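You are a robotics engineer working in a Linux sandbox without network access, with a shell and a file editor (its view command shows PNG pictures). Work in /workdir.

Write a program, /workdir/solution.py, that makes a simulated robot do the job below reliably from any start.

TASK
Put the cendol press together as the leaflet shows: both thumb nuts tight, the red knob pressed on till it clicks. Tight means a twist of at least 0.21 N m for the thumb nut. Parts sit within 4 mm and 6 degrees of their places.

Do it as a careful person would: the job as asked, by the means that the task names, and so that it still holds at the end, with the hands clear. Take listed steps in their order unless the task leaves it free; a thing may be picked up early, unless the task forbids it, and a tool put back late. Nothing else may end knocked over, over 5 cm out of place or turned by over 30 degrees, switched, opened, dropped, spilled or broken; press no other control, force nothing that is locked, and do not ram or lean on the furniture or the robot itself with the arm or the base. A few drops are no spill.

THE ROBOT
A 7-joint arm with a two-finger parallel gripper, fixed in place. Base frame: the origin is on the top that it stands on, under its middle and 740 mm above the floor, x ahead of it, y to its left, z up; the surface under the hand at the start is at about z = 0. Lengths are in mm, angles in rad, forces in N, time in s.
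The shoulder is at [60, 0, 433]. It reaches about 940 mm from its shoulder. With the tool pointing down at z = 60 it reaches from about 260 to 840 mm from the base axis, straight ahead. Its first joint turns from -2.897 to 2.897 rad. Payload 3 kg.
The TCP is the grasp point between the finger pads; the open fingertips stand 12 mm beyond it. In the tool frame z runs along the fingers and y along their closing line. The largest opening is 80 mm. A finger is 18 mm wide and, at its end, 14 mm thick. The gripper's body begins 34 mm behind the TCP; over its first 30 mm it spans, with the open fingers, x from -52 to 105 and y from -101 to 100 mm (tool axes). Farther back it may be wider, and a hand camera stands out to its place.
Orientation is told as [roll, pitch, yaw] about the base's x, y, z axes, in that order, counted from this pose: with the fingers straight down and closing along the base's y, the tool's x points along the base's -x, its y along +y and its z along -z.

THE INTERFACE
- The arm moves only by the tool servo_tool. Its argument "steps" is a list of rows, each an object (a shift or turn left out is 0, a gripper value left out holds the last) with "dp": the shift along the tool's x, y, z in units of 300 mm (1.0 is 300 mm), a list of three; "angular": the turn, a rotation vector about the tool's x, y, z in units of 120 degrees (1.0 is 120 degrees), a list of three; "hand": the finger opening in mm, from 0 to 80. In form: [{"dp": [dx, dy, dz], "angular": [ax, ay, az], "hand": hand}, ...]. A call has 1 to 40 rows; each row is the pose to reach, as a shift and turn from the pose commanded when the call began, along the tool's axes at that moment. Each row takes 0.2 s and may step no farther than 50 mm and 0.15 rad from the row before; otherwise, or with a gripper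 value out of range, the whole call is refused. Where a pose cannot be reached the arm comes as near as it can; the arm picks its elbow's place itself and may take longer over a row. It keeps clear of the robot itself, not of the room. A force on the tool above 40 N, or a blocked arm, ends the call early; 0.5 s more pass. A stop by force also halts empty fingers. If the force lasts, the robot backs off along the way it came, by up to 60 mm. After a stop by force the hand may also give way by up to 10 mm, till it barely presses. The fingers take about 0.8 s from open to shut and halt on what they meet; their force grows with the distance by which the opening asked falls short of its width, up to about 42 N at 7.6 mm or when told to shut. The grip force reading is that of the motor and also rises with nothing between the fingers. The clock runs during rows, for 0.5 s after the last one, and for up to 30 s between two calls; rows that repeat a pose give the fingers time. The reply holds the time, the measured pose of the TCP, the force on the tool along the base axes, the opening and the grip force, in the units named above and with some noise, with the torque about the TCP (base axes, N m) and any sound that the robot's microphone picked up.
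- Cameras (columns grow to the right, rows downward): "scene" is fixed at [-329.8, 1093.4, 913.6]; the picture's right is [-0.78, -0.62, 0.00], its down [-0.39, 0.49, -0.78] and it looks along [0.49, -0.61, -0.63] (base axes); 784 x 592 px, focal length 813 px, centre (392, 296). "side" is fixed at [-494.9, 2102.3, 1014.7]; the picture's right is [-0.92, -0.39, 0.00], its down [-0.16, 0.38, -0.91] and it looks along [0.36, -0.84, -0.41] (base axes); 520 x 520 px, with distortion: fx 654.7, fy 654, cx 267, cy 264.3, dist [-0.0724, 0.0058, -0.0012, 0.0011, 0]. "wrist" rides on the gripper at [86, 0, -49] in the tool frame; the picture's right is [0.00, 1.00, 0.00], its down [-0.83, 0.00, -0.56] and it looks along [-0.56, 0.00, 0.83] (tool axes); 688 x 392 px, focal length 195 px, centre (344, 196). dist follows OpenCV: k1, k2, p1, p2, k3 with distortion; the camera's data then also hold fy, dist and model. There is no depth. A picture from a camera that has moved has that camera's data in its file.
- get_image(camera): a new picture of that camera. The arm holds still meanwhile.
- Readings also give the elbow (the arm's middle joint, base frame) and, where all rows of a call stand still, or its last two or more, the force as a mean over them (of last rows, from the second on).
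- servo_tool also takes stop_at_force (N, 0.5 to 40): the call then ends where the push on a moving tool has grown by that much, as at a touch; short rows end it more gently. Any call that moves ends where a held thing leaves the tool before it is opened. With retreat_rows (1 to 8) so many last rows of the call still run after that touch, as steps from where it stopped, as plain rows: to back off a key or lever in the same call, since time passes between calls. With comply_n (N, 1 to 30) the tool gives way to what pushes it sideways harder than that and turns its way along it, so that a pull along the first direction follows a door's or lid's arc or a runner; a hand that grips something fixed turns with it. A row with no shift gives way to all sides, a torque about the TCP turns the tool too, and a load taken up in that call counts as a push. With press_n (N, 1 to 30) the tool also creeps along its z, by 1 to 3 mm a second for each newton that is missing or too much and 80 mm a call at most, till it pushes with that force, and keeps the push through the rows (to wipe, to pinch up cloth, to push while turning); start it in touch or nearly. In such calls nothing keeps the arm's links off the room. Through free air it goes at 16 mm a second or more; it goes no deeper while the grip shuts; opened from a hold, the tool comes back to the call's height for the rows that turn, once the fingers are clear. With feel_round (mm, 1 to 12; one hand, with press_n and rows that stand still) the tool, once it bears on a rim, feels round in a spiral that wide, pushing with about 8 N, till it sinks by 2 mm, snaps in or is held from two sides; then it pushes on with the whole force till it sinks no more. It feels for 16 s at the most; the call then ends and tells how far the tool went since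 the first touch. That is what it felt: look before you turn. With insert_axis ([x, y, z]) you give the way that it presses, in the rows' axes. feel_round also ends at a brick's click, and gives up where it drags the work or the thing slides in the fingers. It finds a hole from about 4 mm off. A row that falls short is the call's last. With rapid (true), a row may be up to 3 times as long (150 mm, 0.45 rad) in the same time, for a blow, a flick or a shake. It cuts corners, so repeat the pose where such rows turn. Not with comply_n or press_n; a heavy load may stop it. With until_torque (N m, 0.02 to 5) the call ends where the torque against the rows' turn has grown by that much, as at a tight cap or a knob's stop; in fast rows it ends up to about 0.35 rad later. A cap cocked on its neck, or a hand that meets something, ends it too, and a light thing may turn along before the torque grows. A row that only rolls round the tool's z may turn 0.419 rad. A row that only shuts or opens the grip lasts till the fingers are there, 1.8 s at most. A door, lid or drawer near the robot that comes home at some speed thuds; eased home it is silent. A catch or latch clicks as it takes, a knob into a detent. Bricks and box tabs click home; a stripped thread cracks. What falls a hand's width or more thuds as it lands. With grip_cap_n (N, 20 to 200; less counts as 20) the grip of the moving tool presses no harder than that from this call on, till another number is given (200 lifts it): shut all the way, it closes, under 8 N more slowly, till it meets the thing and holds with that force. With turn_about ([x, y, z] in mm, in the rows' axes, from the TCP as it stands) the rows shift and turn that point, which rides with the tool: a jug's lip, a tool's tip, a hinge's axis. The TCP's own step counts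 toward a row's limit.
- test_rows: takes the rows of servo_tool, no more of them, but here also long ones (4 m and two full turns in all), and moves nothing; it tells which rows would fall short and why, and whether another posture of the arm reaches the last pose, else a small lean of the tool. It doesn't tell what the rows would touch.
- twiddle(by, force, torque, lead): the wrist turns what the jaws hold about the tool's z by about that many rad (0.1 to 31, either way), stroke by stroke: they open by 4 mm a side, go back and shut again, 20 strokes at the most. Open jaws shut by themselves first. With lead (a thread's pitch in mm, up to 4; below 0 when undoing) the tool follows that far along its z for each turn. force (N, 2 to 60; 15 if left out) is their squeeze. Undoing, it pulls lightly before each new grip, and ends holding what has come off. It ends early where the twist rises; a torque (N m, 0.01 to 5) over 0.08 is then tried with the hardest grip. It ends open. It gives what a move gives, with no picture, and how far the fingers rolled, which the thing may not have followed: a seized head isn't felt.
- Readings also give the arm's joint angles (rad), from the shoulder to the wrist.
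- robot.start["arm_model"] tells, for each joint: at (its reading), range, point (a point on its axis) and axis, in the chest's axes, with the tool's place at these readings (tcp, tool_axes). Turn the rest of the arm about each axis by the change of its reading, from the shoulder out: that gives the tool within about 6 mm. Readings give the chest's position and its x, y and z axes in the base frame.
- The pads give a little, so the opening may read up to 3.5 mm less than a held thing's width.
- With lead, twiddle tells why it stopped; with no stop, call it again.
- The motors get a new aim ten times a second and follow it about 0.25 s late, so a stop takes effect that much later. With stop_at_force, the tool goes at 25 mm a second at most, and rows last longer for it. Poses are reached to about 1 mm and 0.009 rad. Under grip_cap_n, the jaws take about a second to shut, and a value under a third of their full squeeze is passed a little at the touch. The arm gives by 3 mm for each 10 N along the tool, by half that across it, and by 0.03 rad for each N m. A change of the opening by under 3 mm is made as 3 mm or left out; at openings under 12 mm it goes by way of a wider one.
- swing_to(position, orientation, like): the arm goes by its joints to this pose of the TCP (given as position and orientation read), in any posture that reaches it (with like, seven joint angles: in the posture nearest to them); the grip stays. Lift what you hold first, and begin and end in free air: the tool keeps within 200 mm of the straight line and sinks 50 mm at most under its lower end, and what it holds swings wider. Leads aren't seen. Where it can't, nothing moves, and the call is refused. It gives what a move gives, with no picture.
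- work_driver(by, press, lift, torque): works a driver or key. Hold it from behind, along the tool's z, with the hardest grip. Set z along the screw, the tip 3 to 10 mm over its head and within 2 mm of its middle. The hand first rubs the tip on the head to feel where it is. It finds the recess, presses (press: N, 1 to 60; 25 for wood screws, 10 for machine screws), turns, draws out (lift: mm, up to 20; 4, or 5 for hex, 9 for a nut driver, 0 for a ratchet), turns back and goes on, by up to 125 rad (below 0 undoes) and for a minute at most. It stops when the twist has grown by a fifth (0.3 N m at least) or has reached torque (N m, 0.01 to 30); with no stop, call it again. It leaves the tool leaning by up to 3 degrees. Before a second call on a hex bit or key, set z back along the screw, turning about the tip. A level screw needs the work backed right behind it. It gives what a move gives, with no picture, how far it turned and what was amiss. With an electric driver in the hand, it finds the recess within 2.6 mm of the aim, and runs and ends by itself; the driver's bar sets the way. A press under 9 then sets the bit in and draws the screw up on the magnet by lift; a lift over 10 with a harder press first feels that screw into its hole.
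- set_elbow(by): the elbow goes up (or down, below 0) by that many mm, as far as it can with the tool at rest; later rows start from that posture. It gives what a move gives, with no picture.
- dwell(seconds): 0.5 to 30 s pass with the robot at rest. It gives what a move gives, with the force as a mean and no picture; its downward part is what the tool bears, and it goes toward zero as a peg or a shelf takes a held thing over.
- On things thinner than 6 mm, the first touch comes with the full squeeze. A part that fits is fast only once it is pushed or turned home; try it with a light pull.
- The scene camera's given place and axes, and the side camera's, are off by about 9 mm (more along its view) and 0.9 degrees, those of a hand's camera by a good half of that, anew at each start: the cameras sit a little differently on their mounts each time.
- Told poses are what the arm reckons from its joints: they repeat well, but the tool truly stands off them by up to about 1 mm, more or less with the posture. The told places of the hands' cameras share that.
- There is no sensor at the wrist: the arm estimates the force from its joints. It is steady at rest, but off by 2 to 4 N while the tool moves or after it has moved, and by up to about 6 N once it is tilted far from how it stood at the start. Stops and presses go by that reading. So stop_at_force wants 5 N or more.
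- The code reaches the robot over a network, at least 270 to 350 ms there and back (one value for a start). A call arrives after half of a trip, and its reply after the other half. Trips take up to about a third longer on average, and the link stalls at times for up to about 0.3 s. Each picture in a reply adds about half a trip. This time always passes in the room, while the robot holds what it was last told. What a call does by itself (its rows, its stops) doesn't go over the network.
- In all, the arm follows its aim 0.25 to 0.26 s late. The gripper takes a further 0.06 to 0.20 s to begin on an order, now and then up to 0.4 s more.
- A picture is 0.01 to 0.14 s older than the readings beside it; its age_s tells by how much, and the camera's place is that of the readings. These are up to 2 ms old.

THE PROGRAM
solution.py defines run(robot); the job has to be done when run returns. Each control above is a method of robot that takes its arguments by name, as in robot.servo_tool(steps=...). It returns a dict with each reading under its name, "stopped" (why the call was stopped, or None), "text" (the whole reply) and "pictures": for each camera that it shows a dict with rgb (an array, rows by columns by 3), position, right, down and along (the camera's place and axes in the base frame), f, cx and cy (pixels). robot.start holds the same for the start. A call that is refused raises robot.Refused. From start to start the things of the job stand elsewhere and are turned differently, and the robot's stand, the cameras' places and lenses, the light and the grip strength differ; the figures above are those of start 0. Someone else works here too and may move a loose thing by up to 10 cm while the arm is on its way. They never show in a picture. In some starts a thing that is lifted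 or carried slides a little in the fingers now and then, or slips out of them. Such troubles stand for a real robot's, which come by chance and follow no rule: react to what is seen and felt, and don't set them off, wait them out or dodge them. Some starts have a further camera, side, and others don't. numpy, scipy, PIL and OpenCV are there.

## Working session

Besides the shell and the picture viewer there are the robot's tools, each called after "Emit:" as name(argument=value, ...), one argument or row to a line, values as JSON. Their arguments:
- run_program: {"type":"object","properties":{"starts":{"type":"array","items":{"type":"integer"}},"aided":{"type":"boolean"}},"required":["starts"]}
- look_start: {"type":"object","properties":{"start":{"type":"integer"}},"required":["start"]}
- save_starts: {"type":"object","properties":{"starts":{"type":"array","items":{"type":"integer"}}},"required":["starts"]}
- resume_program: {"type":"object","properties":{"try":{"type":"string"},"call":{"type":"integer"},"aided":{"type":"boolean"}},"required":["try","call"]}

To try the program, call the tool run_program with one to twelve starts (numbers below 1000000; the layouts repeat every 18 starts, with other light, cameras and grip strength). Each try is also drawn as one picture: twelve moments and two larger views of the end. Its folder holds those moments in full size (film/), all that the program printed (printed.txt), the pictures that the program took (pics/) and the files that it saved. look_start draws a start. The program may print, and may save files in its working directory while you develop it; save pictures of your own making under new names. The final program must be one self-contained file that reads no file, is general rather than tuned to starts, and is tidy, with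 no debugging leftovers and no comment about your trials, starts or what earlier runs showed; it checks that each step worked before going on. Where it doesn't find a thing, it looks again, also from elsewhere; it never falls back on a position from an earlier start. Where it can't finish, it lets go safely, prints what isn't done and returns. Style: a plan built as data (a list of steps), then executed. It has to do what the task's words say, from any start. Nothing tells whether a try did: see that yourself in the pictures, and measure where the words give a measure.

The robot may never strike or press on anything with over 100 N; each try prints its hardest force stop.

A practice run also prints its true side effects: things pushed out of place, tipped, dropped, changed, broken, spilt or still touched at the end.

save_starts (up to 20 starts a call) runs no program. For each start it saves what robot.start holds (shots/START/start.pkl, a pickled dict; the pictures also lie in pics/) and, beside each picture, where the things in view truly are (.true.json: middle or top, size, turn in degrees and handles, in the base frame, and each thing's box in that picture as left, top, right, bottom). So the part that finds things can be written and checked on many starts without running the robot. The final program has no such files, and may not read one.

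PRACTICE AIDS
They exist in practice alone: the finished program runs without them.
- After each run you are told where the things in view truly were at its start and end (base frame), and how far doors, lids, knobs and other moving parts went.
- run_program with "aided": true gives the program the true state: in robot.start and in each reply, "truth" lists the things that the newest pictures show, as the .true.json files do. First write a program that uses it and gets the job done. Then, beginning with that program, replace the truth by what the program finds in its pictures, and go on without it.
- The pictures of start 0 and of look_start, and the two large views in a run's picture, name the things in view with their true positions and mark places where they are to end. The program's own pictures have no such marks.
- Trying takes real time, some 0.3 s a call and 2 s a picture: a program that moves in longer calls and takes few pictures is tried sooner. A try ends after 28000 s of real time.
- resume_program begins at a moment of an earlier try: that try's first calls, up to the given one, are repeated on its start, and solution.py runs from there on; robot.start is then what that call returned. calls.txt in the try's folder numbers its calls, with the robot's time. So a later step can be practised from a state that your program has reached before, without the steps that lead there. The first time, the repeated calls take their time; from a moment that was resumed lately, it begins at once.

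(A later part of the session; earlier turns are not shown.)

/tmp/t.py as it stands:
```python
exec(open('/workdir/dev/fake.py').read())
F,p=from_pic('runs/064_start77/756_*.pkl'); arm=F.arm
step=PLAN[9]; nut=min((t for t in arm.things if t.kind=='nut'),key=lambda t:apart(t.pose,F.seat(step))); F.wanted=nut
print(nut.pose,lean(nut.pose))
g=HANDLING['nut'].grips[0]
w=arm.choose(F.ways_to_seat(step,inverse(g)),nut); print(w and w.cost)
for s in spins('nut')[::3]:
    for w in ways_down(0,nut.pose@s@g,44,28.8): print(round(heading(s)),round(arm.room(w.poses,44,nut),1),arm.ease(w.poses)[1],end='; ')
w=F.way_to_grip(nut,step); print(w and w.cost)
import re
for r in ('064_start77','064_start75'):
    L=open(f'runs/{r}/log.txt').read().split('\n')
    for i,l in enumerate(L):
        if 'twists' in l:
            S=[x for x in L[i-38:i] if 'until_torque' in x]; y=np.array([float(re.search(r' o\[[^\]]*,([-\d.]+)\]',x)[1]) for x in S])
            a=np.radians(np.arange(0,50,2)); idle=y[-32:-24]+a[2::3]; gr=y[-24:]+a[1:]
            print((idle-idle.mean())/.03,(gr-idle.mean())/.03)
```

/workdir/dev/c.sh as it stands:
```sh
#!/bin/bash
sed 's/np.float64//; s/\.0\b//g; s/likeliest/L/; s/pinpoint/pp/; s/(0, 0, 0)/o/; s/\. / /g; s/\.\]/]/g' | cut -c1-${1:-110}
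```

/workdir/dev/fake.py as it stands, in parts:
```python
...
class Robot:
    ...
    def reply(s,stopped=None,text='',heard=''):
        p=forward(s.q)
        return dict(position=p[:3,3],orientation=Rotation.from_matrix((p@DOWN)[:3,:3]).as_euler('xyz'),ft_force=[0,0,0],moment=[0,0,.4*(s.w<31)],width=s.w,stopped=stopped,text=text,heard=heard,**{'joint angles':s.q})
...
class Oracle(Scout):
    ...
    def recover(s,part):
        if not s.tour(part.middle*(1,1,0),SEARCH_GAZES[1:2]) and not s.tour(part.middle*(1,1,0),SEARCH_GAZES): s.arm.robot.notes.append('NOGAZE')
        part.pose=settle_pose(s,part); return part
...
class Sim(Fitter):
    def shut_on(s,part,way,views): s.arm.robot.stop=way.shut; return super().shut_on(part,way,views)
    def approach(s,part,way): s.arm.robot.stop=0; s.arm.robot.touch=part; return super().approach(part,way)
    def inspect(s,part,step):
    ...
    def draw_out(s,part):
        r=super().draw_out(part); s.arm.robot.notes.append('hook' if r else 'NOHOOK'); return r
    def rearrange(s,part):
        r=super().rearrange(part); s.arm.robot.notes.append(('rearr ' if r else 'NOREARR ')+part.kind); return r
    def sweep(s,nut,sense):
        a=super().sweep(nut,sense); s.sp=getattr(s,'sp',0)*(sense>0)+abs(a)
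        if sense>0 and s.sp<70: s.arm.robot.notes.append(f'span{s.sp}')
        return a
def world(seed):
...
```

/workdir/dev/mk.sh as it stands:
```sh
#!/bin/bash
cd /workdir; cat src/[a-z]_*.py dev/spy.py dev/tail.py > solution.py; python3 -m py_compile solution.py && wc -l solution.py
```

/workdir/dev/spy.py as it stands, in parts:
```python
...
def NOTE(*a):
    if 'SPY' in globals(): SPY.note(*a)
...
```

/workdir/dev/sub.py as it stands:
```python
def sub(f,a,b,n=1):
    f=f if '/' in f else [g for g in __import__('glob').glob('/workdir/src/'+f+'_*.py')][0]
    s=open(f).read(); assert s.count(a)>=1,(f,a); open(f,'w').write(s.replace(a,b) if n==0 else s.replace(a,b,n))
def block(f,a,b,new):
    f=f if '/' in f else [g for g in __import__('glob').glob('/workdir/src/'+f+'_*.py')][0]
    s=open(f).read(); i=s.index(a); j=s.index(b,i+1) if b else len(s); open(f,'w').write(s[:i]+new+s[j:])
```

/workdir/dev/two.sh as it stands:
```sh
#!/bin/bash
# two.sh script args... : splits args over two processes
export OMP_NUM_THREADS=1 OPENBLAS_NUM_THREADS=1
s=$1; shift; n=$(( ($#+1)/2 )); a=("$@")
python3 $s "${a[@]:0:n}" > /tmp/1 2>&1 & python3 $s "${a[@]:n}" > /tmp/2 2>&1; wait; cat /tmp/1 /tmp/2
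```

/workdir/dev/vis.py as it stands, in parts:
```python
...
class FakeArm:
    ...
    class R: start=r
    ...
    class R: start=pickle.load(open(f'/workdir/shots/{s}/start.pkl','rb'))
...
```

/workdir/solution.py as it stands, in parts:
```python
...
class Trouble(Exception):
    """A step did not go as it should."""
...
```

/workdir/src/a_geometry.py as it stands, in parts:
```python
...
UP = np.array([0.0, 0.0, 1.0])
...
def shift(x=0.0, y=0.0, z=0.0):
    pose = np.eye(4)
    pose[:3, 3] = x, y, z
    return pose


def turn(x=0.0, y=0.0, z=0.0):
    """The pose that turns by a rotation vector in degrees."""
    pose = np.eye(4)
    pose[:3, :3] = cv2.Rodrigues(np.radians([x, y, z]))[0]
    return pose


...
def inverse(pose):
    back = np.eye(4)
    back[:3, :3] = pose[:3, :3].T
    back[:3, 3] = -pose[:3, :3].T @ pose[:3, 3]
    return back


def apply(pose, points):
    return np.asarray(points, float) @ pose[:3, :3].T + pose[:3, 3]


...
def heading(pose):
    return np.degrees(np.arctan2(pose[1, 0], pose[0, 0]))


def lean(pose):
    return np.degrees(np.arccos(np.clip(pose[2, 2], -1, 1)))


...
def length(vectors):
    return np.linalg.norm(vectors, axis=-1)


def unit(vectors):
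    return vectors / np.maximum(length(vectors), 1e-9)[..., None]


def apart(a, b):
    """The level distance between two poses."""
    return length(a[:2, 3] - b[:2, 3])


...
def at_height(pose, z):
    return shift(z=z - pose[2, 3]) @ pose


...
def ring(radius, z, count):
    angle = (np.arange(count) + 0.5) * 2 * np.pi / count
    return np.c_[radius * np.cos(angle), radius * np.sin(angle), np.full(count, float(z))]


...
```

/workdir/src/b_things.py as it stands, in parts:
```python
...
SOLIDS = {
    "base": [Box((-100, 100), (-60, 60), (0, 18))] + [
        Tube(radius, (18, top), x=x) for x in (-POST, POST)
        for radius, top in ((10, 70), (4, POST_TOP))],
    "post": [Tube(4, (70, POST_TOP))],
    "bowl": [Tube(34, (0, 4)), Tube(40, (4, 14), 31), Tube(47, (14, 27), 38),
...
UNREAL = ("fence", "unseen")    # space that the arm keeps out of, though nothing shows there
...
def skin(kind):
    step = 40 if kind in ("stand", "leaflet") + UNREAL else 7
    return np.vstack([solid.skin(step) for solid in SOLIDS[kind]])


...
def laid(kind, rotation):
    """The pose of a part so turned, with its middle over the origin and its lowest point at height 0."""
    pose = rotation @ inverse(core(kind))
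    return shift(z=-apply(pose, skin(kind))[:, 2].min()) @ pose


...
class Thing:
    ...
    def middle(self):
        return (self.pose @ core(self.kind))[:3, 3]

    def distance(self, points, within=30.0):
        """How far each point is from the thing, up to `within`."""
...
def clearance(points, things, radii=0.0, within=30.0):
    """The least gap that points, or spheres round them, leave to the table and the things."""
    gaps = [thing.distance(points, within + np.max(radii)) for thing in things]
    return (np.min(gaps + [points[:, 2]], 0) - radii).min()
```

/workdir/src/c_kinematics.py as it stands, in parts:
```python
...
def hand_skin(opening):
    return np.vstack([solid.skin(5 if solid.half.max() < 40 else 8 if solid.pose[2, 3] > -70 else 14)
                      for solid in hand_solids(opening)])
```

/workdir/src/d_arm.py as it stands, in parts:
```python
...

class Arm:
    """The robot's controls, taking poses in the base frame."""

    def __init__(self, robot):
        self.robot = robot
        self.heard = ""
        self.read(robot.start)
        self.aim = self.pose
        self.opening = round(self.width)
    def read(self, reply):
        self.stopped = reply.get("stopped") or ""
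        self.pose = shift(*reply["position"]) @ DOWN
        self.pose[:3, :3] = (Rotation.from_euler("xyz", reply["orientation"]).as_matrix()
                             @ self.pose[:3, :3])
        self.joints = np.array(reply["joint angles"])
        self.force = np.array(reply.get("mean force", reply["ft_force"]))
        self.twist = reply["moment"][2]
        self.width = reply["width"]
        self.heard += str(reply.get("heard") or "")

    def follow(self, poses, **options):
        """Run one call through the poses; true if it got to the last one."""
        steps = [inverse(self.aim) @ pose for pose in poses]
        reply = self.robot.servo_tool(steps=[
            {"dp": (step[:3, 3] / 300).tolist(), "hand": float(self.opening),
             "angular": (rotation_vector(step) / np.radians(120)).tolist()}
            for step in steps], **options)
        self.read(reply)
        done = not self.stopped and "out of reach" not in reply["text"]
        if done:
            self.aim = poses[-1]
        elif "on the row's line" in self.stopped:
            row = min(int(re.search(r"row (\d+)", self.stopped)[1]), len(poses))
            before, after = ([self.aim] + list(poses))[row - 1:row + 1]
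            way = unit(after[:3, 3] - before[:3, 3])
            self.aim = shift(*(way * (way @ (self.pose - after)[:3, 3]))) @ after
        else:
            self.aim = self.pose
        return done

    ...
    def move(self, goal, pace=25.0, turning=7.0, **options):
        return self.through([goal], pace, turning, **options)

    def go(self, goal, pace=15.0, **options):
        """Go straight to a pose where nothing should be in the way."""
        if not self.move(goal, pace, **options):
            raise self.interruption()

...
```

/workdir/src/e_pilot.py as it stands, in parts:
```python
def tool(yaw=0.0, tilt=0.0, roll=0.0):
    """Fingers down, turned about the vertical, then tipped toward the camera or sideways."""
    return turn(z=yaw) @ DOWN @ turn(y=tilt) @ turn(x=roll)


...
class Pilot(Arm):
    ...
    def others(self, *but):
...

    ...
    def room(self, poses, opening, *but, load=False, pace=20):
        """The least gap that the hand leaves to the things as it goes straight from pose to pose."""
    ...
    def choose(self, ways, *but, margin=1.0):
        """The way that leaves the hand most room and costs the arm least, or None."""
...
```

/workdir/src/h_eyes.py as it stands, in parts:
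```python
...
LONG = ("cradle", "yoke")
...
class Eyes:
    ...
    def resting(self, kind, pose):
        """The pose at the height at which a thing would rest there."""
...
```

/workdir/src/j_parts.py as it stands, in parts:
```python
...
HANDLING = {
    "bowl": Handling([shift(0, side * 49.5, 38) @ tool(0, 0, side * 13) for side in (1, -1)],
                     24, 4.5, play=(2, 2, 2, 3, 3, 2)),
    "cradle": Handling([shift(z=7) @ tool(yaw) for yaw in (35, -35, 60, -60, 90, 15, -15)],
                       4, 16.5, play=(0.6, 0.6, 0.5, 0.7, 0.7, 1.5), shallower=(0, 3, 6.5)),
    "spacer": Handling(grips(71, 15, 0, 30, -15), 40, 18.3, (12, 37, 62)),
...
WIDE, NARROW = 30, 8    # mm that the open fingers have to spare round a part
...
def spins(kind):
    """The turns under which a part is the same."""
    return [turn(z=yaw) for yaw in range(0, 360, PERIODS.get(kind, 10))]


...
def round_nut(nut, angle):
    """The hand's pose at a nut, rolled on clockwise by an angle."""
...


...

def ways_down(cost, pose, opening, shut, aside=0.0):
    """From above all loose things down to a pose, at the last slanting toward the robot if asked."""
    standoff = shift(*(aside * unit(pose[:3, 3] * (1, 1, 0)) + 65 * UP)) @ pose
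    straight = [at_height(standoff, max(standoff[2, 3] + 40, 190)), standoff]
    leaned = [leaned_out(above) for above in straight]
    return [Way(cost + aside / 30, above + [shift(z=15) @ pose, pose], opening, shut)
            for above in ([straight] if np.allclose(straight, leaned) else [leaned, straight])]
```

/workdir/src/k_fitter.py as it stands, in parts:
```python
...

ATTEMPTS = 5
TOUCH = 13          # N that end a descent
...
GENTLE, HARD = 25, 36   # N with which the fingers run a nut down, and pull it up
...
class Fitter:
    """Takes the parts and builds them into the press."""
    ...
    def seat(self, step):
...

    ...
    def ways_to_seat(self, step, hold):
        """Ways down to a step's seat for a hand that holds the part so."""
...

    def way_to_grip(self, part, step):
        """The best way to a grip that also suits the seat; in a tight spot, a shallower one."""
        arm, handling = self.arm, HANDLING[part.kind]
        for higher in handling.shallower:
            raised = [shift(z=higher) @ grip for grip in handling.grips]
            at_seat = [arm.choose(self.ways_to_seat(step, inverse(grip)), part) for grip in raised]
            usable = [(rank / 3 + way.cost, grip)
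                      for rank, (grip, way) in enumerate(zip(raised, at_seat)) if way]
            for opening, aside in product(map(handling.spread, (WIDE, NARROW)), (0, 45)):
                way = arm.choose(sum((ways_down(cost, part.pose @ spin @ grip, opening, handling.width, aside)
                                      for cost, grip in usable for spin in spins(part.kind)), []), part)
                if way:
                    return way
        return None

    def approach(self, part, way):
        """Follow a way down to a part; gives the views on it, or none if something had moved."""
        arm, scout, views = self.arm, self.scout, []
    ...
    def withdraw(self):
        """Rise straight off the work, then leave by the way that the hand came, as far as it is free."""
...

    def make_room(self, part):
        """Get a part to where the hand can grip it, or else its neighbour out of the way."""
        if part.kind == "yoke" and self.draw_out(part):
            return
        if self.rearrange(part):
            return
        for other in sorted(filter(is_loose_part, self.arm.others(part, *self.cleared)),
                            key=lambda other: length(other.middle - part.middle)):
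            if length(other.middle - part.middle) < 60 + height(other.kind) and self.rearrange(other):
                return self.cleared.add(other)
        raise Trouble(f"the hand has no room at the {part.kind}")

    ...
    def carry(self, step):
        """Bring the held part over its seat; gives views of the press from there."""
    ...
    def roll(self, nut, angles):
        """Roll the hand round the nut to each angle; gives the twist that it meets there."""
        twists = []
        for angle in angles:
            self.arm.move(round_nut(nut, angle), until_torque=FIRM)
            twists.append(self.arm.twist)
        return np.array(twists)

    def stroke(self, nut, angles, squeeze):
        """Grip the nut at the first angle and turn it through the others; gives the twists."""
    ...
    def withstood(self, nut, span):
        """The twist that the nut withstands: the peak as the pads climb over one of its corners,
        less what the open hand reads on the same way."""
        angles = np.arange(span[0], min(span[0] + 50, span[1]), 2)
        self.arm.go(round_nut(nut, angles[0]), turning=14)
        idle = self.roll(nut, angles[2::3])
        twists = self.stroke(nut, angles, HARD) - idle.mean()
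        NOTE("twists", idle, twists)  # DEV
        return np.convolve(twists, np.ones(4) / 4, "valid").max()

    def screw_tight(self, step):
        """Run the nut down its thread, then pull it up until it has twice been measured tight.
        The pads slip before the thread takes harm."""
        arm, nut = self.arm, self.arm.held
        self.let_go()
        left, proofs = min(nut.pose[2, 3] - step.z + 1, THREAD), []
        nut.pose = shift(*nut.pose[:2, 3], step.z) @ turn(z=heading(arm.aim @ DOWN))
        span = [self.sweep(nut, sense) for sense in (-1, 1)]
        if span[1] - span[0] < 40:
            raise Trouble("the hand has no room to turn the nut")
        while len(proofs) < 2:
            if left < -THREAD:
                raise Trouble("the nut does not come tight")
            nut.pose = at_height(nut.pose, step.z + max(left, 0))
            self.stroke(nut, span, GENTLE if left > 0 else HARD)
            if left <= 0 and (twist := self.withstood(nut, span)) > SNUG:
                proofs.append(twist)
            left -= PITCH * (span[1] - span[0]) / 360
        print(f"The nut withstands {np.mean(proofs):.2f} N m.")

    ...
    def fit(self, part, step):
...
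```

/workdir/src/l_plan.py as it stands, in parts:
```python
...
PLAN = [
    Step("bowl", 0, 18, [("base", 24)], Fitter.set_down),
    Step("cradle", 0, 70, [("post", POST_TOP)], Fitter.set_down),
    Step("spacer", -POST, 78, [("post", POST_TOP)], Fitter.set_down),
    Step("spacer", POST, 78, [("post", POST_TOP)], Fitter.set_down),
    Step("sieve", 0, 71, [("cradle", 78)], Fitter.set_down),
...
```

```bash
cd /workdir && python3 - <<'E'
exec(open('dev/sub.py').read())
sub('d','''        self.twist = reply["moment"][2]
''','''        self.moment = np.array(reply["moment"])
''')
sub('d','''    def follow(self''','''    def twist(self):
        """The torque on the tool about the vertical: the mean of its reading and of what the arm's give tells."""
        return (self.moment[2] + np.radians(heading(self.pose @ inverse(self.aim))) / GIVE) / 2

    def follow(self''')
sub('d','''"""The torque on the tool about the vertical: the mean of its reading and of what the arm's give tells."""''','''"""The torque on the tool about the vertical, half from its reading, half from the arm's give."""''')
sub('d','''class Arm:''','''GIVE = 0.03     # rad by which the arm yields to each N m


class Arm:''')
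sub('k','twists.append(self.arm.twist)','twists.append(self.arm.twist())')
block('k','        angles = np.arange(span[0], min(','    def screw_tight','''        angles = np.arange(span[0], span[1] + 1, 3)[:17]
        self.arm.go(round_nut(nut, angles[0]), turning=14)
        idle = self.roll(nut, angles[1:])
        twists = self.stroke(nut, angles, HARD) - idle
        NOTE("twists", idle, twists)  # DEV
        return np.convolve(twists, np.ones(3) / 3, "valid").max()

''')
block('j','def ways_down','    leaned = ','''def ways_down(cost, pose, opening, shut, aside=0.0, rise=65.0):
    """From above all loose things down to a pose, at the last slanting toward the robot if asked."""
    standoff = shift(*(aside * unit(pose[:3, 3] * (1, 1, 0)) + rise * UP)) @ pose
    straight = [at_height(standoff, max(standoff[2, 3] + 0.6 * rise, 190)), standoff]
''')
block('k','    def way_to_grip','    def approach','''    def way_to_grip(self, part, step):
        """The best way to a grip that also suits the seat; in a tight spot, a shallower one."""
        arm, handling = self.arm, HANDLING[part.kind]
        standoffs = [(0, 65), (0, 20) if apart(part.pose, self.seat(step)) < 4 else (45, 65)]
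        for higher in handling.shallower:
            raised = [shift(z=higher) @ grip for grip in handling.grips]
            at_seat = [arm.choose(self.ways_to_seat(step, inverse(grip)), part) for grip in raised]
            usable = [(rank / 3 + way.cost, part.pose @ spin @ grip) for spin in spins(part.kind)
                      for rank, (grip, way) in enumerate(zip(raised, at_seat)) if way]
            for opening, standoff in product(map(handling.spread, (WIDE, NARROW)), standoffs):
                way = arm.choose(sum((ways_down(cost, pose, opening, handling.width, *standoff)
                                      for cost, pose in usable), []), part)
                if way:
                    return way
        return None

''')
E
sed -i '/^import re/,$d; /^for s in spins/,+1d' /tmp/t.py; python3 /tmp/t.py | tail -1
python3 - <<'E'
import glob
from PIL import Image,ImageDraw
calls=[int(l.split()[0]) for l in open('/workdir/runs/061_start75/calls.txt') if 'get_image' in l]
fs=sorted(glob.glob('/workdir/runs/061_start75/pics/*wrist.png'),key=lambda f:int(f.split('/')[-1].split('_')[0]))
print(len(calls),len(fs)); fs=fs[-len(calls):]
m=dict(zip(calls,fs)); sel=[353,358,369,387,392,395]
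im=Image.new('RGB',(688*2,392*3))
for i,c in enumerate(sel):
    a=Image.open(m[c]); ImageDraw.Draw(a).text((5,5),str(c),fill='red'); im.paste(a,(i%2*688,i//2*392)); print(c,m[c])
im.save('/workdir/v/a.png')
E
```

```text
15.716761818793259
214 215
353 /workdir/runs/061_start75/pics/399_wrist.png
358 /workdir/runs/061_start75/pics/405_wrist.png
369 /workdir/runs/061_start75/pics/417_wrist.png
387 /workdir/runs/061_start75/pics/437_wrist.pngTraceback (most recent call last):
  File "<stdin>", line 9, in <module>
KeyError: 392
```

View /workdir/v/a.png

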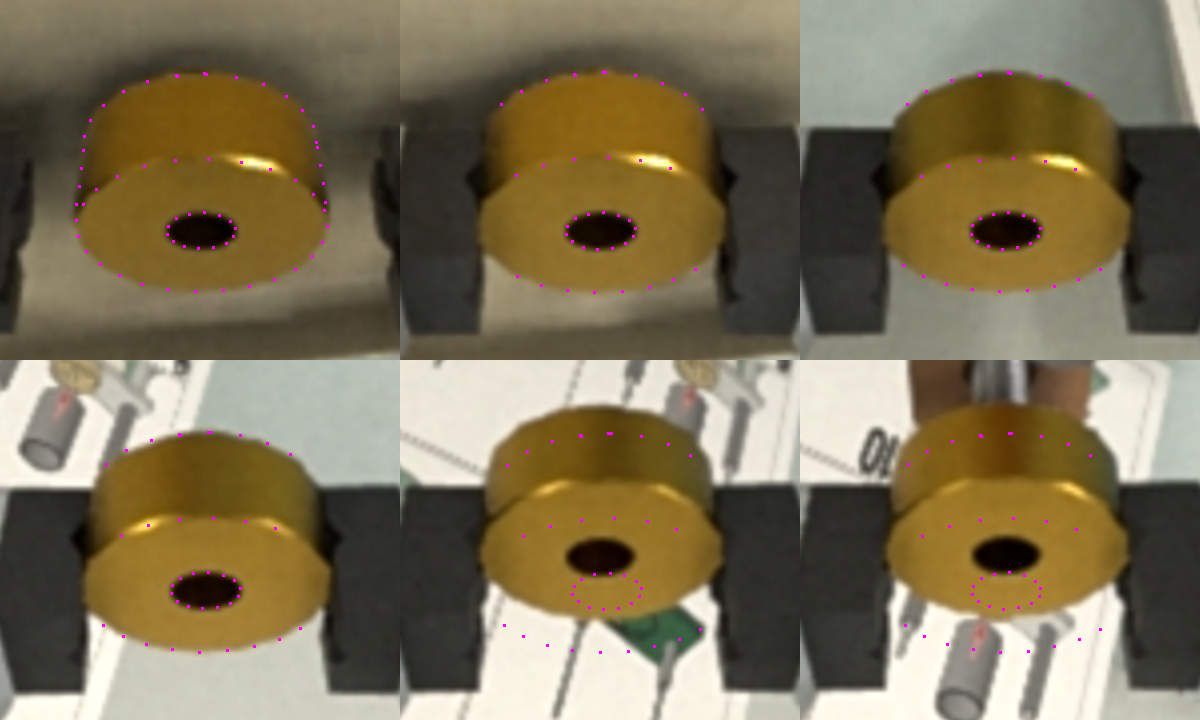

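```bash
cd /workdir && cat > dev/pics.py <<'E'
import glob,sys
from PIL import Image,ImageDraw
r='/workdir/runs/'+sys.argv[1]
calls=[int(l.split()[0]) for l in open(r+'/calls.txt') if 'get_image' in l]
fs=sorted(glob.glob(r+'/pics/*wrist.png'),key=lambda f:int(f.split('/')[-1].split('_')[0]))[-len(calls):]
m=dict(zip(calls,fs)); sel=[min(calls,key=lambda c:abs(c-int(a))) for a in sys.argv[2:]]
im=Image.new('RGB',(688*2,392*((len(sel)+1)//2)))
for i,c in enumerate(sel):
    a=Image.open(m[c]); ImageDraw.Draw(a).text((5,5),str(c),fill='red'); im.paste(a,(i%2*688,i//2*392))
im.save('/workdir/v/a.png')
E
python3 dev/pics.py 061_start75 358 369 387 396
```

```text
(no output)
```

View /workdir/v/a.png

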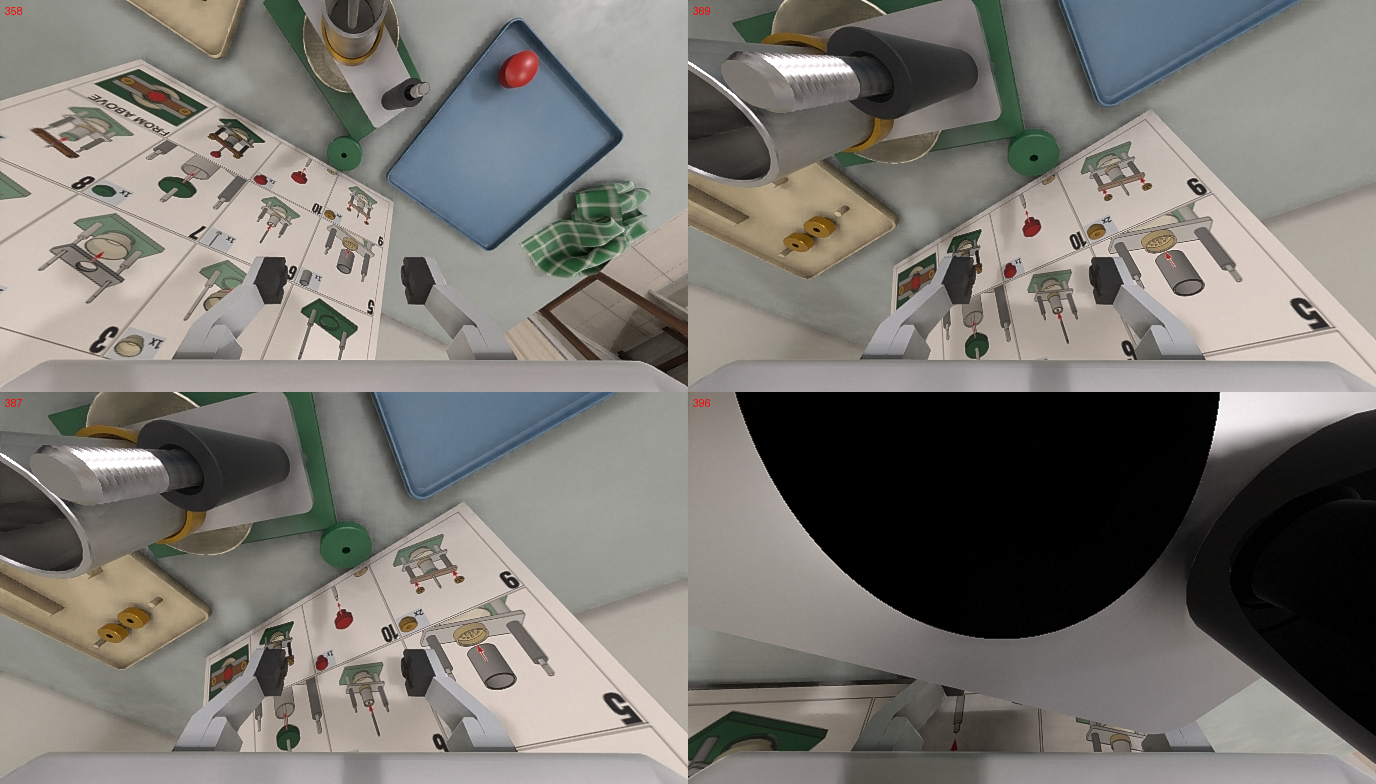

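```bash
cd /workdir && cat >> dev/fake.py <<'E'
TILTS={'bowl':[0,0,0,180],'cradle':[0],'spacer':[90],'sieve':[0,0,180,180,90],'barrel':[90,90,0],'plunger':[97.5]*5+[0],'lid':[0,180],'yoke':[0,0,90],'nut':[0,180,180,90],'knob':[55,55,180,0]}
def dropped(seed):
    F,rng,ij=world(seed); arm=F.arm; k=rng.integers(12)
    for st in PLAN[:k+1]:
        part=min((t for t in arm.things if t.kind==st.kind and t.seat is None),key=lambda t:apart(t.pose,F.seat(st)))
        if st is not PLAN[k]: part.seat=shift(st.x,0,st.z); part.pose=F.seat(st)
    F.wanted=part; others=[t for t in arm.others(part) if t.kind not in UNREAL]; p0=part.pose[:3,3]
    for _ in range(300):
        share=0 if rng.random()<.4 else rng.random()
        xy=(p0+share*(F.seat(st)[:3,3]-p0))[:2]+rng.normal(0,25,2)
        yaw=rng.uniform(0,360) if part.kind not in LONG or share else heading(part.pose)+rng.normal(0,12)
        rot=turn(x=rng.choice(TILTS[part.kind]))
        at=lambda xy:F.scout.resting(part.kind,shift(*xy)@turn(z=yaw))@laid(part.kind,rot)
        free=lambda p:clearance(apply(shift(z=1)@p,skin(part.kind)),others)>0.4
        pose=at(xy)
        if not free(pose): continue
        d=apply(turn(z=rng.uniform(0,360)),(1,0,0))
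        for _ in range(int(rng.exponential(15 if part.kind in LONG+('bowl',) else 70))):
            if not free(shift(*d)@pose): break
            pose=shift(*d)@pose
        part.pose=at(Thing(part.kind,pose).middle[:2])
        if free(part.pose): break
    arm.move(at_height(arm.aim,335))
    return F,st,part
def describe(F,part):
    near=sorted((t.distance(apply(shift(z=3)@part.pose,skin(part.kind)),60).min(),t.kind) for t in F.arm.others(part))
    return f"{part.kind} lean{lean(part.pose):.0f} r{length(part.middle[:2]):.0f} z{part.middle[2]:.0f} "+' '.join(f'{k[:6]}{d:.0f}' for d,k in near if d<(2.9 if 'tray' in k else 40))
E
cat > dev/droptest.py <<'E'
exec(open('/workdir/dev/fake.py').read())
_p=print
for s in map(int,sys.argv[1:]):
    F,st,part=dropped(s); R=F.arm.robot; t0=time.time(); d=describe(F,part)
    try: F.scout.recover; F.fit(part,st) if 0 else F.grip(part,st); F.withdraw(); F.carry(st); ok='ok'
    except Trouble as t: ok=f'FAIL {t}'
    except Exception: ok='CRASH'+traceback.format_exc()[-500:]
    _p(s,d,':',ok,'|'.join(R.notes)[-200:],f'{time.time()-t0:.0f}s',flush=True)
E
dev/two.sh dev/droptest.py $(seq 0 119) > /tmp/drop.out 2>&1; grep -c ': ok' /tmp/drop.out; grep -v ': ok' /tmp/drop.out | cut -c1-200
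```

```text
Still running in the background as job /tmp/bash_jobs.1000/bd8ebf08c40d (pid 7821).
```

```bash
sleep 420; cat /tmp/1 /tmp/2 | grep -c ': ok'; cat /tmp/1 /tmp/2 | grep -v ': ok' | cut -c1-200
```

```text
110
7 nut lean90 r252 z19 ribbed1 : FAIL the hand has no room at the nut NOREARR nut 23s
10 yoke lean0 r234 z25 base16 bowl26 stand37 : FAIL the hand has no room at the yoke NOHOOK|NOREARR yoke 3s
26 knob lean180 r443 z34 bowl1 base3 cradle18 spacer34 sieve38 : FAIL the hand has no room at the knob NOREARR knob 34s
36 bowl lean180 r480 z25 blue t3 base28 knob32 : FAIL the hand has no room at the bowl NOREARR bowl|rearr plunger|NOREARR bowl 18s
62 plunger lean98 r508 z30 bowl-1 base3 cradle22 : FAIL the hand has no room at the plunger NOREARR plunger 11s
65 spacer lean90 r444 z27 base1 bowl26 cradle31 : FAIL the hand has no room at the spacer NOREARR spacer 19s
104 yoke lean90 r260 z33 stand35 : FAIL the hand did not get to the yoke NOHOOK|rearr yoke|NOHOOK|rearr yoke|NOHOOK|rearr yoke|NOHOOK|rearr yoke|NOHOOK|rearr yoke|NOHOOK|rearr yoke|NOHOOK|rearr yoke|N
107 yoke lean90 r284 z33  : FAIL the hand did not get to the yoke NOHOOK|rearr yoke|NOHOOK|rearr yoke|NOHOOK|rearr yoke|NOHOOK|rearr yoke|NOHOOK|rearr yoke|NOHOOK|rearr yoke|NOHOOK|rearr yoke|NOHOOK|r
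109 yoke lean90 r214 z33 stand20 : FAIL the hand has no room at the yoke NOHOOK|NOREARR yoke 0s
113 spacer lean90 r380 z13 ribbed1 : FAIL the hand has no room at the spacer NOREARR spacer|rearr nut|NOREARR spacer 95s
```

```bash
cd /workdir && python3 - <<'E'
exec(open('dev/sub.py').read())
block('k','    def make_room','        for other in sorted(','''    def free_runs(self, part):
        """Level shifts that bring a part to where less stands round it, each with a cost for what is left."""
        others, points = self.arm.others(part), apply(shift(z=3) @ part.pose, skin(part.kind))
        touch = min(clearance(points, others), 1) - 1.5

        def hemmed(run):
            return np.mean([clearance(points + run + offset, others) < 0
                            for offset in np.r_[ring(20, 0, 12), ring(45, 40, 12), ring(80, 50, 12)]])
        now = hemmed(0)
        for along in ring(1, 0, 36):
            free = next((far for far in range(3, 110, 3) if clearance(points + far * along, others) < touch), 110)
            if free > 55 and (left := hemmed((free - 30) * along)) < now:
                yield 30 * left, (free - 30) * along

    def shove(self, part):
        """Push a part toward free room with the fingertips; false if that cannot be done."""
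        arm, points, ways = self.arm, apply(part.pose, skin(part.kind)), []
        low, top = points[:, 2].min(), points[:, 2].max()
        for (cost, run), yaw, tilt, rise in product(self.free_runs(part), range(0, 360, 30), (0, 25, 50), (3, 12)):
            along = unit(run)
            pose = shift(*points.mean(0)) @ tool(np.degrees(np.arctan2(run[1], run[0])) + yaw, tilt)
            pose = shift(z=low + rise - apply(pose, hand_skin(12))[:, 2].min()) @ pose
            hand = apply(pose, hand_skin(12))
            if low + rise < top - 3:
                back = (hand[hand[:, 2] < top + 2] @ along).max() - (points @ along).min() + 3
                pose = shift(*(-back * along)) @ pose
                ways += [replace(way, poses=way.poses + [shift(*run) @ pose]) for way in ways_down(
                    cost + rise / 6 + tilt / 25 + (yaw % 180 > 0) + 2 * (yaw % 90 > 0), pose, 12, 12)]
        way = arm.choose(ways, part)
        if way and self.approach(part, replace(way, poses=way.poses[:-1])):
            run = shift(*(way.poses[-1] - way.poses[-2])[:3, 3])
            self.way_out = [run @ pose for pose in self.way_out]
            arm.move(run @ arm.aim, 3, stop_at_force=10)
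            self.withdraw()
            part.pose = run @ part.pose
            self.scout.recover(part)
        return bool(way)

    def make_room(self, part):
        """Get a part to where the hand can grip it, or else its neighbour out of the way."""
        if part.kind == "yoke" and self.draw_out(part) or self.rearrange(part) or self.shove(part):
            return
''')
sub('dev/fake.py','''    def sweep(s''','''    def shove(s,part):
        r=super().shove(part); s.arm.robot.notes.append('shove' if r else 'NOSHOVE'); return r
    def sweep(s''')
E
timeout 570 dev/two.sh dev/droptest.py 7 10 26 62 65 109 113
```

```text
7 nut lean90 r252 z19 ribbed1 : FAIL the hand has no room at the nut NOREARR nut|NOSHOVE 28s
10 yoke lean0 r234 z25 base16 bowl26 stand37 : FAIL the hand has no room at the yoke NOHOOK|NOREARR yoke|shove|NOHOOK|NOREARR yoke|NOSHOVE 13s
26 knob lean180 r443 z34 bowl1 base3 cradle18 spacer34 sieve38 : FAIL the hand has no room at the knob NOREARR knob|NOSHOVE 40s
62 plunger lean98 r508 z30 bowl-1 base3 cradle22 : FAIL the hand has no room at the plunger NOREARR plunger|shove|NOREARR plunger|NOSHOVE 34s
65 spacer lean90 r444 z27 base1 bowl26 cradle31 : FAIL the hand has no room at the spacer NOREARR spacer|NOSHOVE 23s
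109 yoke lean90 r214 z33 stand20 : FAIL the hand has no room at the yoke NOHOOK|NOREARR yoke|shove|NOHOOK|NOREARR yoke|NOSHOVE 22s
113 spacer lean90 r380 z13 ribbed1 : FAIL the hand has no room at the spacer NOREARR spacer|shove|NOREARR spacer|NOSHOVE 54s
```

```bash
cd /workdir && cat > /tmp/t.py <<'E'
exec(open('/workdir/dev/fake.py').read())
from PIL import Image,ImageDraw
for s in map(int,sys.argv[1:]):
    F,st,part=dropped(s); arm=F.arm; im=Image.new('RGB',(400,400),'white'); d=ImageDraw.Draw(im); c=part.middle
    def draw(P,col):
        for p in P: d.point((200+(p[0]-c[0])*.9,200-(p[1]-c[1])*.9),col)
    for t in arm.others(part): draw(apply(t.pose,np.vstack([x.skin(5) for x in SOLIDS[t.kind]]) if t.kind=='stand' else skin(t.kind)),'gray' if 'tray' in t.kind else 'black')
    ch=arm.choose
    def choose(ways,*b,**k):
        r=np.array([arm.room(w.poses[-2:-1],12,part) for w in ways]); e=np.array([arm.room(w.poses[-1:],12,part) for w in ways])
        w=ch(ways,*b,**k); print(s,len(ways),(r>1).sum(),((r>1)&(e>1)).sum(),w and w.cost); return w
    arm.choose=choose
    for col in('red','blue','green'):
        for dx in (0,1): draw(apply(part.pose,skin(part.kind))+dx,col)
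        print(s,describe(F,part),[(round(a,1),round(length(b))) for a,b in F.free_runs(part)][:8])
        if not F.shove(part): break
    d.text((3,3),str(s),fill='red'); im.save(f'/tmp/s{s}.png')
E
timeout 570 dev/two.sh /tmp/t.py 7 10 26 62 65 113 | sed 's/np.float64//g'; python3 -c "
from PIL import Image
im=Image.new('RGB',(1200,800))
for i,s in enumerate((7,10,26,62,65,113)): im.paste(Image.open(f'/tmp/s{s}.png'),(i%3*400,i//3*400))
im.save('/workdir/v/a.png')"
```

```text
7 nut lean90 r252 z19 ribbed1 [((0.0), 75), ((4.2), 80), ((4.2), 45)]
7 432 0 0 None
10 yoke lean0 r234 z25 base16 bowl26 stand37 [((8.3), 80), ((8.3), 80), ((7.5), 80), ((10.0), 80), ((10.0), 80), ((8.3), 80), ((10.0), 80), ((8.3), 80)]
10 610 96 17 18.795326874834466
10 yoke lean0 r254 z20 base15 [((7.5), 80), ((4.2), 80), ((4.2), 80), ((4.2), 80), ((3.3), 80), ((3.3), 80), ((5.8), 80), ((7.5), 80)]
10 550 10 0 None
26 knob lean180 r443 z34 bowl1 base3 cradle18 spacer34 sieve38 [((3.3), 80), ((2.5), 80), ((1.7), 80), ((1.7), 80), ((1.7), 80), ((1.7), 80), ((1.7), 80), ((1.7), 80)]
26 1243 2 0 None
62 plunger lean98 r508 z30 bowl-1 base3 cradle22 [((5.8), 80), ((5.0), 80), ((2.5), 80), ((2.5), 80), ((1.7), 80), ((0.8), 80), ((0.0), 80), ((0.0), 75)]
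62 1278 27 4 14.567746294239706
62 plunger lean98 r434 z12 base-3 bowl13 [((11.7), 80), ((9.2), 80), ((8.3), 80), ((9.2), 75), ((8.3), 60), ((5.0), 30), ((5.0), 27), ((5.8), 30)]
62 1445 3 0 None
65 spacer lean90 r444 z27 base1 bowl26 cradle31 [((5.8), 80), ((5.8), 80), ((4.2), 80), ((3.3), 80), ((3.3), 80), ((3.3), 80), ((3.3), 80), ((6.7), 80)]
65 982 2 0 None
113 spacer lean90 r380 z13 ribbed1 [((10.0), 66)]
113 76 19 7 20.638256835259476
113 spacer lean90 r318 z13 ribbed2 yoke33 base37 []
113 0 0 0 None
```

View /workdir/v/a.png

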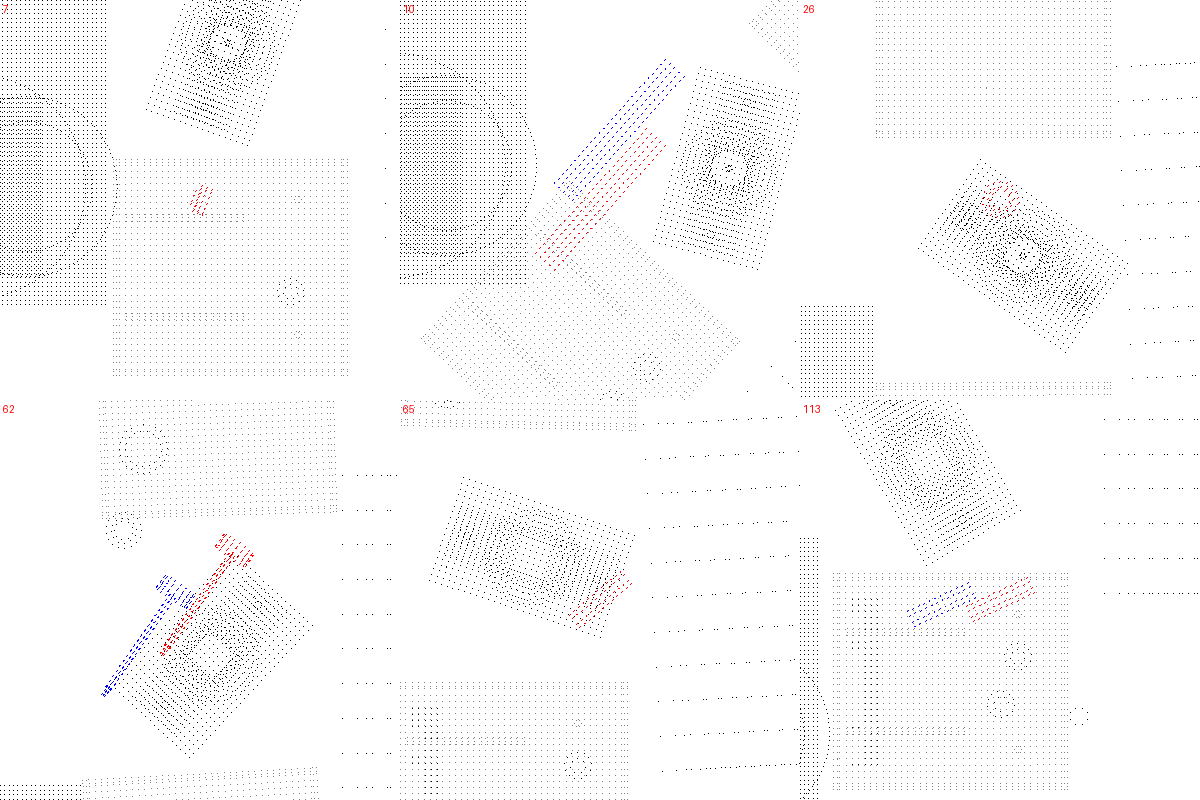

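```bash
cd /workdir && python3 - <<'E'
exec(open('dev/sub.py').read())
sub('k','''            if free > 55 and (left := hemmed((free - 30) * along)) < now:
                yield 30 * left, (free - 30) * along
''','''            for far in range(25, free - 20, 25):
                if (left := hemmed(far * along)) < now:
                    yield 30 * left, far * along
''')
sub('k','range(0, 360, 30), (0, 25, 50), (3, 12))','range(0, 360, 30), (-25, 0, 25, 45, 60), (3, 12))')
E
timeout 580 dev/two.sh dev/droptest.py 7 10 26 62 65 113
```

```text
7 nut lean90 r252 z19 ribbed1 : ok NOREARR nut|shove|rearr nut|rearr nut 77s
10 yoke lean0 r234 z25 base16 bowl26 stand37 : FAIL the arm was stopped on its way NOHOOK|NOREARR yoke|shove|NOHOOK|NOREARR yoke|SHORT yoke:withdraw 26s
26 knob lean180 r443 z34 bowl1 base3 cradle18 spacer34 sieve38 : FAIL the hand has no room at the knob NOREARR knob|NOSHOVE 53s
62 plunger lean98 r508 z30 bowl-1 base3 cradle22 : FAIL the hand has no room at the plunger NOREARR plunger|shove|NOREARR plunger|NOSHOVE 65s
65 spacer lean90 r444 z27 base1 bowl26 cradle31 : FAIL the hand has no room at the spacer NOREARR spacer|shove|NOREARR spacer|NOSHOVE 62s
113 spacer lean90 r380 z13 ribbed1 : FAIL the hand has no room at the spacer NOREARR spacer|shove|NOREARR spacer|NOSHOVE|rearr nut|NOREARR spacer|NOSHOVE 121s
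```

```bash
cd /workdir && cp src/k_fitter.py dev/k_with_shove.txt && python3 - <<'E'
exec(open('dev/sub.py').read())
s=open('src/k_fitter.py').read()
if 'def free_runs' in s:
    block('k','    def free_runs','        for other in sorted(','''    def make_room(self, part):
        """Get a part to where the hand can grip it, or else its neighbour out of the way."""
        if part.kind == "yoke" and self.draw_out(part):
            return
        if self.rearrange(part):
            return
''')
E
grep -n "shove\|free_runs" src/*; sed -n '/def make_room/,/def holding/p;/def sweep/,/def push/p' src/k_fitter.py; grep -n "STEP nut" -B3 runs/064_start77/log.txt runs/064_start75/log.txt | cut -c1-110
```

```text
    def make_room(self, part):
        """Get a part to where the hand can grip it, or else its neighbour out of the way."""
        if part.kind == "yoke" and self.draw_out(part):
            return
        if self.rearrange(part):
            return
        for other in sorted(filter(is_loose_part, self.arm.others(part, *self.cleared)),
                            key=lambda other: length(other.middle - part.middle)):
            if length(other.middle - part.middle) < 60 + height(other.kind) and self.rearrange(other):
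                return self.cleared.add(other)
        raise Trouble(f"the hand has no room at the {part.kind}")

    def grip(self, part, step):
        for _ in range(8):
            way = lean(part.pose) < 1 and self.way_to_grip(part, step)
            if not way:
                self.make_room(part)
            elif views := self.approach(part, way):
                return self.shut_on(part, way, views)
        raise Trouble(f"the hand did not get to the {part.kind}")

    def holding(self):
    def sweep(self, nut, sense):
        """How far the open hand can roll one way round a nut, in degrees."""
        arm = self.arm
        for angle in range(0, sense * 90, sense * 5):
            joints = servoed(arm.joints[None], [arm.pose, round_nut(nut, angle + sense * 12)])[0][0]
            if (not JOINT_RANGE[6, 0] < joints[6] < JOINT_RANGE[6, 1] or Linkage(joints).own_gap() < 4
                    or arm.room([round_nut(nut, angle + sense * 5)], arm.width, nut) < 4):
                break
        return angle

    def roll(self, nut, angles):
        """Roll the hand round the nut to each angle; gives the twist that it meets there."""
        twists = []
        for angle in angles:
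            self.arm.move(round_nut(nut, angle), until_torque=FIRM)
            twists.append(self.arm.twist())
        return np.array(twists)

    def stroke(self, nut, angles, squeeze):
        """Grip the nut at the first angle and turn it through the others; gives the twists."""
        arm, handling = self.arm, HANDLING["nut"]

        def centre():
            across = unit(arm.pose[:3, 1] * (1, 1, 0))
            nut.pose = shift(*(0.5 * across * (across @ (arm.pose - nut.pose)[:3, 3]))) @ nut.pose
        arm.go(round_nut(nut, angles[0]), turning=14)
        arm.set_fingers(0, grip_cap_n=squeeze)
        if abs(arm.width - handling.width) > 3.5:
            raise Trouble("the fingers do not find the nut")
        centre()
        twists = self.roll(nut, angles[1:])
        centre()
        arm.set_fingers(handling.released)
        return twists

    def withstood(self, nut, span):
        """The twist that the nut withstands: the peak as the pads climb over one of its corners,
        less what the open hand reads on the same way."""
        angles = np.arange(span[0], span[1] + 1, 3)[:17]
        self.arm.go(round_nut(nut, angles[0]), turning=14)
        idle = self.roll(nut, angles[1:])
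        twists = self.stroke(nut, angles, HARD) - idle
        NOTE("twists", idle, twists)  # DEV
        return np.convolve(twists, np.ones(3) / 3, "valid").max()

    def screw_tight(self, step):
        """Run the nut down its thread, then pull it up until it has twice been measured tight.
        The pads slip before the thread takes harm."""
        arm, nut = self.arm, self.arm.held
        self.let_go()
        left, proofs = min(nut.pose[2, 3] - step.z + 1, THREAD), []
        nut.pose = shift(*nut.pose[:2, 3], step.z) @ turn(z=heading(arm.aim @ DOWN))
        span = [self.sweep(nut, sense) for sense in (-1, 1)]
        if span[1] - span[0] < 40:
            raise Trouble("the hand has no room to turn the nut")
        while len(proofs) < 2:
            if left < -THREAD:
                raise Trouble("the nut does not come tight")
            nut.pose = at_height(nut.pose, step.z + max(left, 0))
            self.stroke(nut, span, GENTLE if left > 0 else HARD)
            if left <= 0 and (twist := self.withstood(nut, span)) > SNUG:
                proofs.append(twist)
            left -= PITCH * (span[1] - span[0]) / 360
        print(f"The nut withstands {np.mean(proofs):.2f} N m.")

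    def push(self, depth):
runs/064_start77/log.txt-809-## pinpoint base 114 0.94 [-0.36  0.06  0.23  0.    0.    0.03] err [-0.4  0.1  0
runs/064_start77/log.txt-810-## inspect yoke 199 0.89 [ 0.23 -0.06  0.97] 0.2 err [-0.3 -0.7  1.   0.3]
runs/064_start77/log.txt-811->> The yoke is in place.
runs/064_start77/log.txt:812:## STEP nut -76.0 cpu 65
--
runs/064_start75/log.txt-738-## pinpoint base 116 0.95 [-0.02 -0.04  0.31  0.    0.   -0.16] err [ 0.7 -0.2  0
runs/064_start75/log.txt-739-## inspect yoke 192 0.84 [ 0.42 -0.04  0.2 ] 0.2 err [-0.1  0.2  0.2  0.1]
runs/064_start75/log.txt-740->> The yoke is in place.
runs/064_start75/log.txt:741:## STEP nut -76.0 cpu 56
```

```bash
cd /workdir && sed -i 's/^ATTEMPTS = 5/ATTEMPTS = 8/' src/k_fitter.py && sed -i '/def shove/,+1d' dev/fake.py && dev/mk.sh; cat >> solution.py <<'E'
_n=[0]
def _st(self,step):
    Fitter.screw_tight(self,step); _n[0]+=1
    if _n[0]==1: raise Trouble('test trouble')
PLAN[9].finish=_st
E
```

```text
2140 solution.py
```

Emit:
run_program(
  starts=[77,75],
  aided=true,
)

```text
start 77: the program ran to its end; ended at 1972 s after 1099 calls; force stops 0; side effects: none; picture: runs/065_start77/film.png
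truly, at the start (base frame, mm): press base middle [260.0, 256.0, 89.0], turned -87.0 degrees; enamel bowl middle [344.0, 497.0, 24.0], turned -115.0 degrees; spacer middle [360.0, 107.0, 41.0], turned -67.0 degrees; spacer middle [360.0, -65.0, 41.0], turned -90.0 degrees; cradle plate middle [263.0, 10.0, 23.0], turned -90.0 degrees; yoke bar middle [190.0, 10.0, 25.0], turned -90.0 degrees; sieve cup middle [239.0, 620.0, 15.0], turned -95.0 degrees; barrel middle [399.0, 606.0, 34.0], turned -95.0 degrees; plunger middle [319.0, 613.0, 78.0], turned -95.0 degrees; barrel lid middle [225.0, 525.0, 12.0], turned 26.0 degrees; thumb nut middle [360.0, 38.0, 12.0], turned -90.0 degrees; thumb nut middle [341.0, -15.0, 12.0], turned 36.0 degrees; palm knob middle [221.0, 429.0, 20.0], turned -137.0 degrees; draining tray middle [307.0, 532.0, 7.0], turned -95.0 degrees
truly, at the end (base frame, mm): press base middle [260.0, 256.0, 89.0], turned -87.0 degrees; enamel bowl middle [260.0, 256.0, 38.0], turned -114.0 degrees; spacer middle [264.0, 181.0, 115.0], turned -75.0 degrees; spacer middle [256.0, 333.0, 115.0], turned -31.0 degrees; cradle plate middle [260.0, 257.0, 74.0], turned 93.0 degrees; yoke bar middle [260.0, 257.0, 158.0], turned -87.0 degrees; sieve cup middle [260.0, 257.0, 82.0], turned -18.0 degrees; barrel middle [260.0, 257.0, 112.0], turned -61.0 degrees; plunger middle [260.0, 258.0, 156.0], turned 180.0 degrees; barrel lid middle [260.0, 257.0, 144.0], turned 63.0 degrees; thumb nut middle [264.0, 180.0, 172.0], turned 99.0 degrees; thumb nut middle [256.0, 332.0, 172.0], turned 105.0 degrees; palm knob middle [260.0, 258.0, 238.0], turned -174.0 degrees; cendol press leaflet middle [567.0, 321.0, 133.0], turned -90.0 degrees; ribbed tray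 middle [285.0, 10.0, 10.0], turned -90.0 degrees
Attempt 1 at the sieve: the part slipped out of the fingers.
The nut withstands 0.33 N m.
Attempt 1 at the nut: test trouble.
The nut withstands 0.40 N m.
The nut withstands 0.40 N m.
The press is assembled.

start 75: the program ran to its end; ended at 1907 s after 1074 calls; force stops 0; side effects: none; picture: runs/065_start75/film.png
truly, at the start (base frame, mm): press base middle [309.0, 169.0, 89.0], turned -112.0 degrees; enamel bowl middle [355.0, 382.0, 24.0], turned -91.0 degrees; spacer middle [321.0, -4.0, 41.0], turned 33.0 degrees; spacer middle [339.0, -178.0, 41.0], turned 45.0 degrees; cradle plate middle [263.0, -90.0, 23.0], turned -90.0 degrees; yoke bar middle [190.0, -90.0, 25.0], turned -90.0 degrees; sieve cup middle [223.0, 527.0, 15.0], turned -91.0 degrees; barrel middle [383.0, 524.0, 34.0], turned -91.0 degrees; plunger middle [316.0, 491.0, 78.0], turned -80.0 degrees; barrel lid middle [222.0, 445.0, 12.0], turned -91.0 degrees; thumb nut middle [360.0, -62.0, 12.0], turned -90.0 degrees; thumb nut middle [360.0, -118.0, 12.0], turned -90.0 degrees; palm knob middle [210.0, 363.0, 20.0], turned 92.0 degrees; cendol press leaflet middle [553.0, 150.0, 133.0], turned -87.0 degrees; ribbed tray middle [285.0, -90.0, 10.0], turned -90.0 degrees
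truly, at the end (base frame, mm): press base middle [309.0, 169.0, 89.0], turned -112.0 degrees; enamel bowl middle [309.0, 169.0, 38.0], turned -117.0 degrees; spacer middle [281.0, 99.0, 115.0], turned 60.0 degrees; spacer middle [338.0, 240.0, 115.0], turned 104.0 degrees; cradle plate middle [309.0, 170.0, 74.0], turned -112.0 degrees; yoke bar middle [310.0, 169.0, 158.0], turned 68.0 degrees; sieve cup middle [310.0, 170.0, 82.0], turned -138.0 degrees; barrel middle [310.0, 169.0, 112.0], turned -142.0 degrees; plunger middle [310.0, 169.0, 156.0], turned -120.0 degrees; barrel lid middle [309.0, 169.0, 144.0], turned -143.0 degrees; thumb nut middle [281.0, 99.0, 172.0], turned 79.0 degrees; thumb nut middle [337.0, 240.0, 172.0], turned 36.0 degrees; palm knob middle [310.0, 169.0, 238.0], turned 90.0 degrees; cendol press leaflet middle [553.0, 150.0, 133.0], turned -87.0 degrees
Attempt 1 at the lid: the lid has slid too far in the fingers.
The nut withstands 0.40 N m.
Attempt 1 at the nut: test trouble.
The nut withstands 0.43 N m.
The nut withstands 0.34 N m.
The press is assembled.
```

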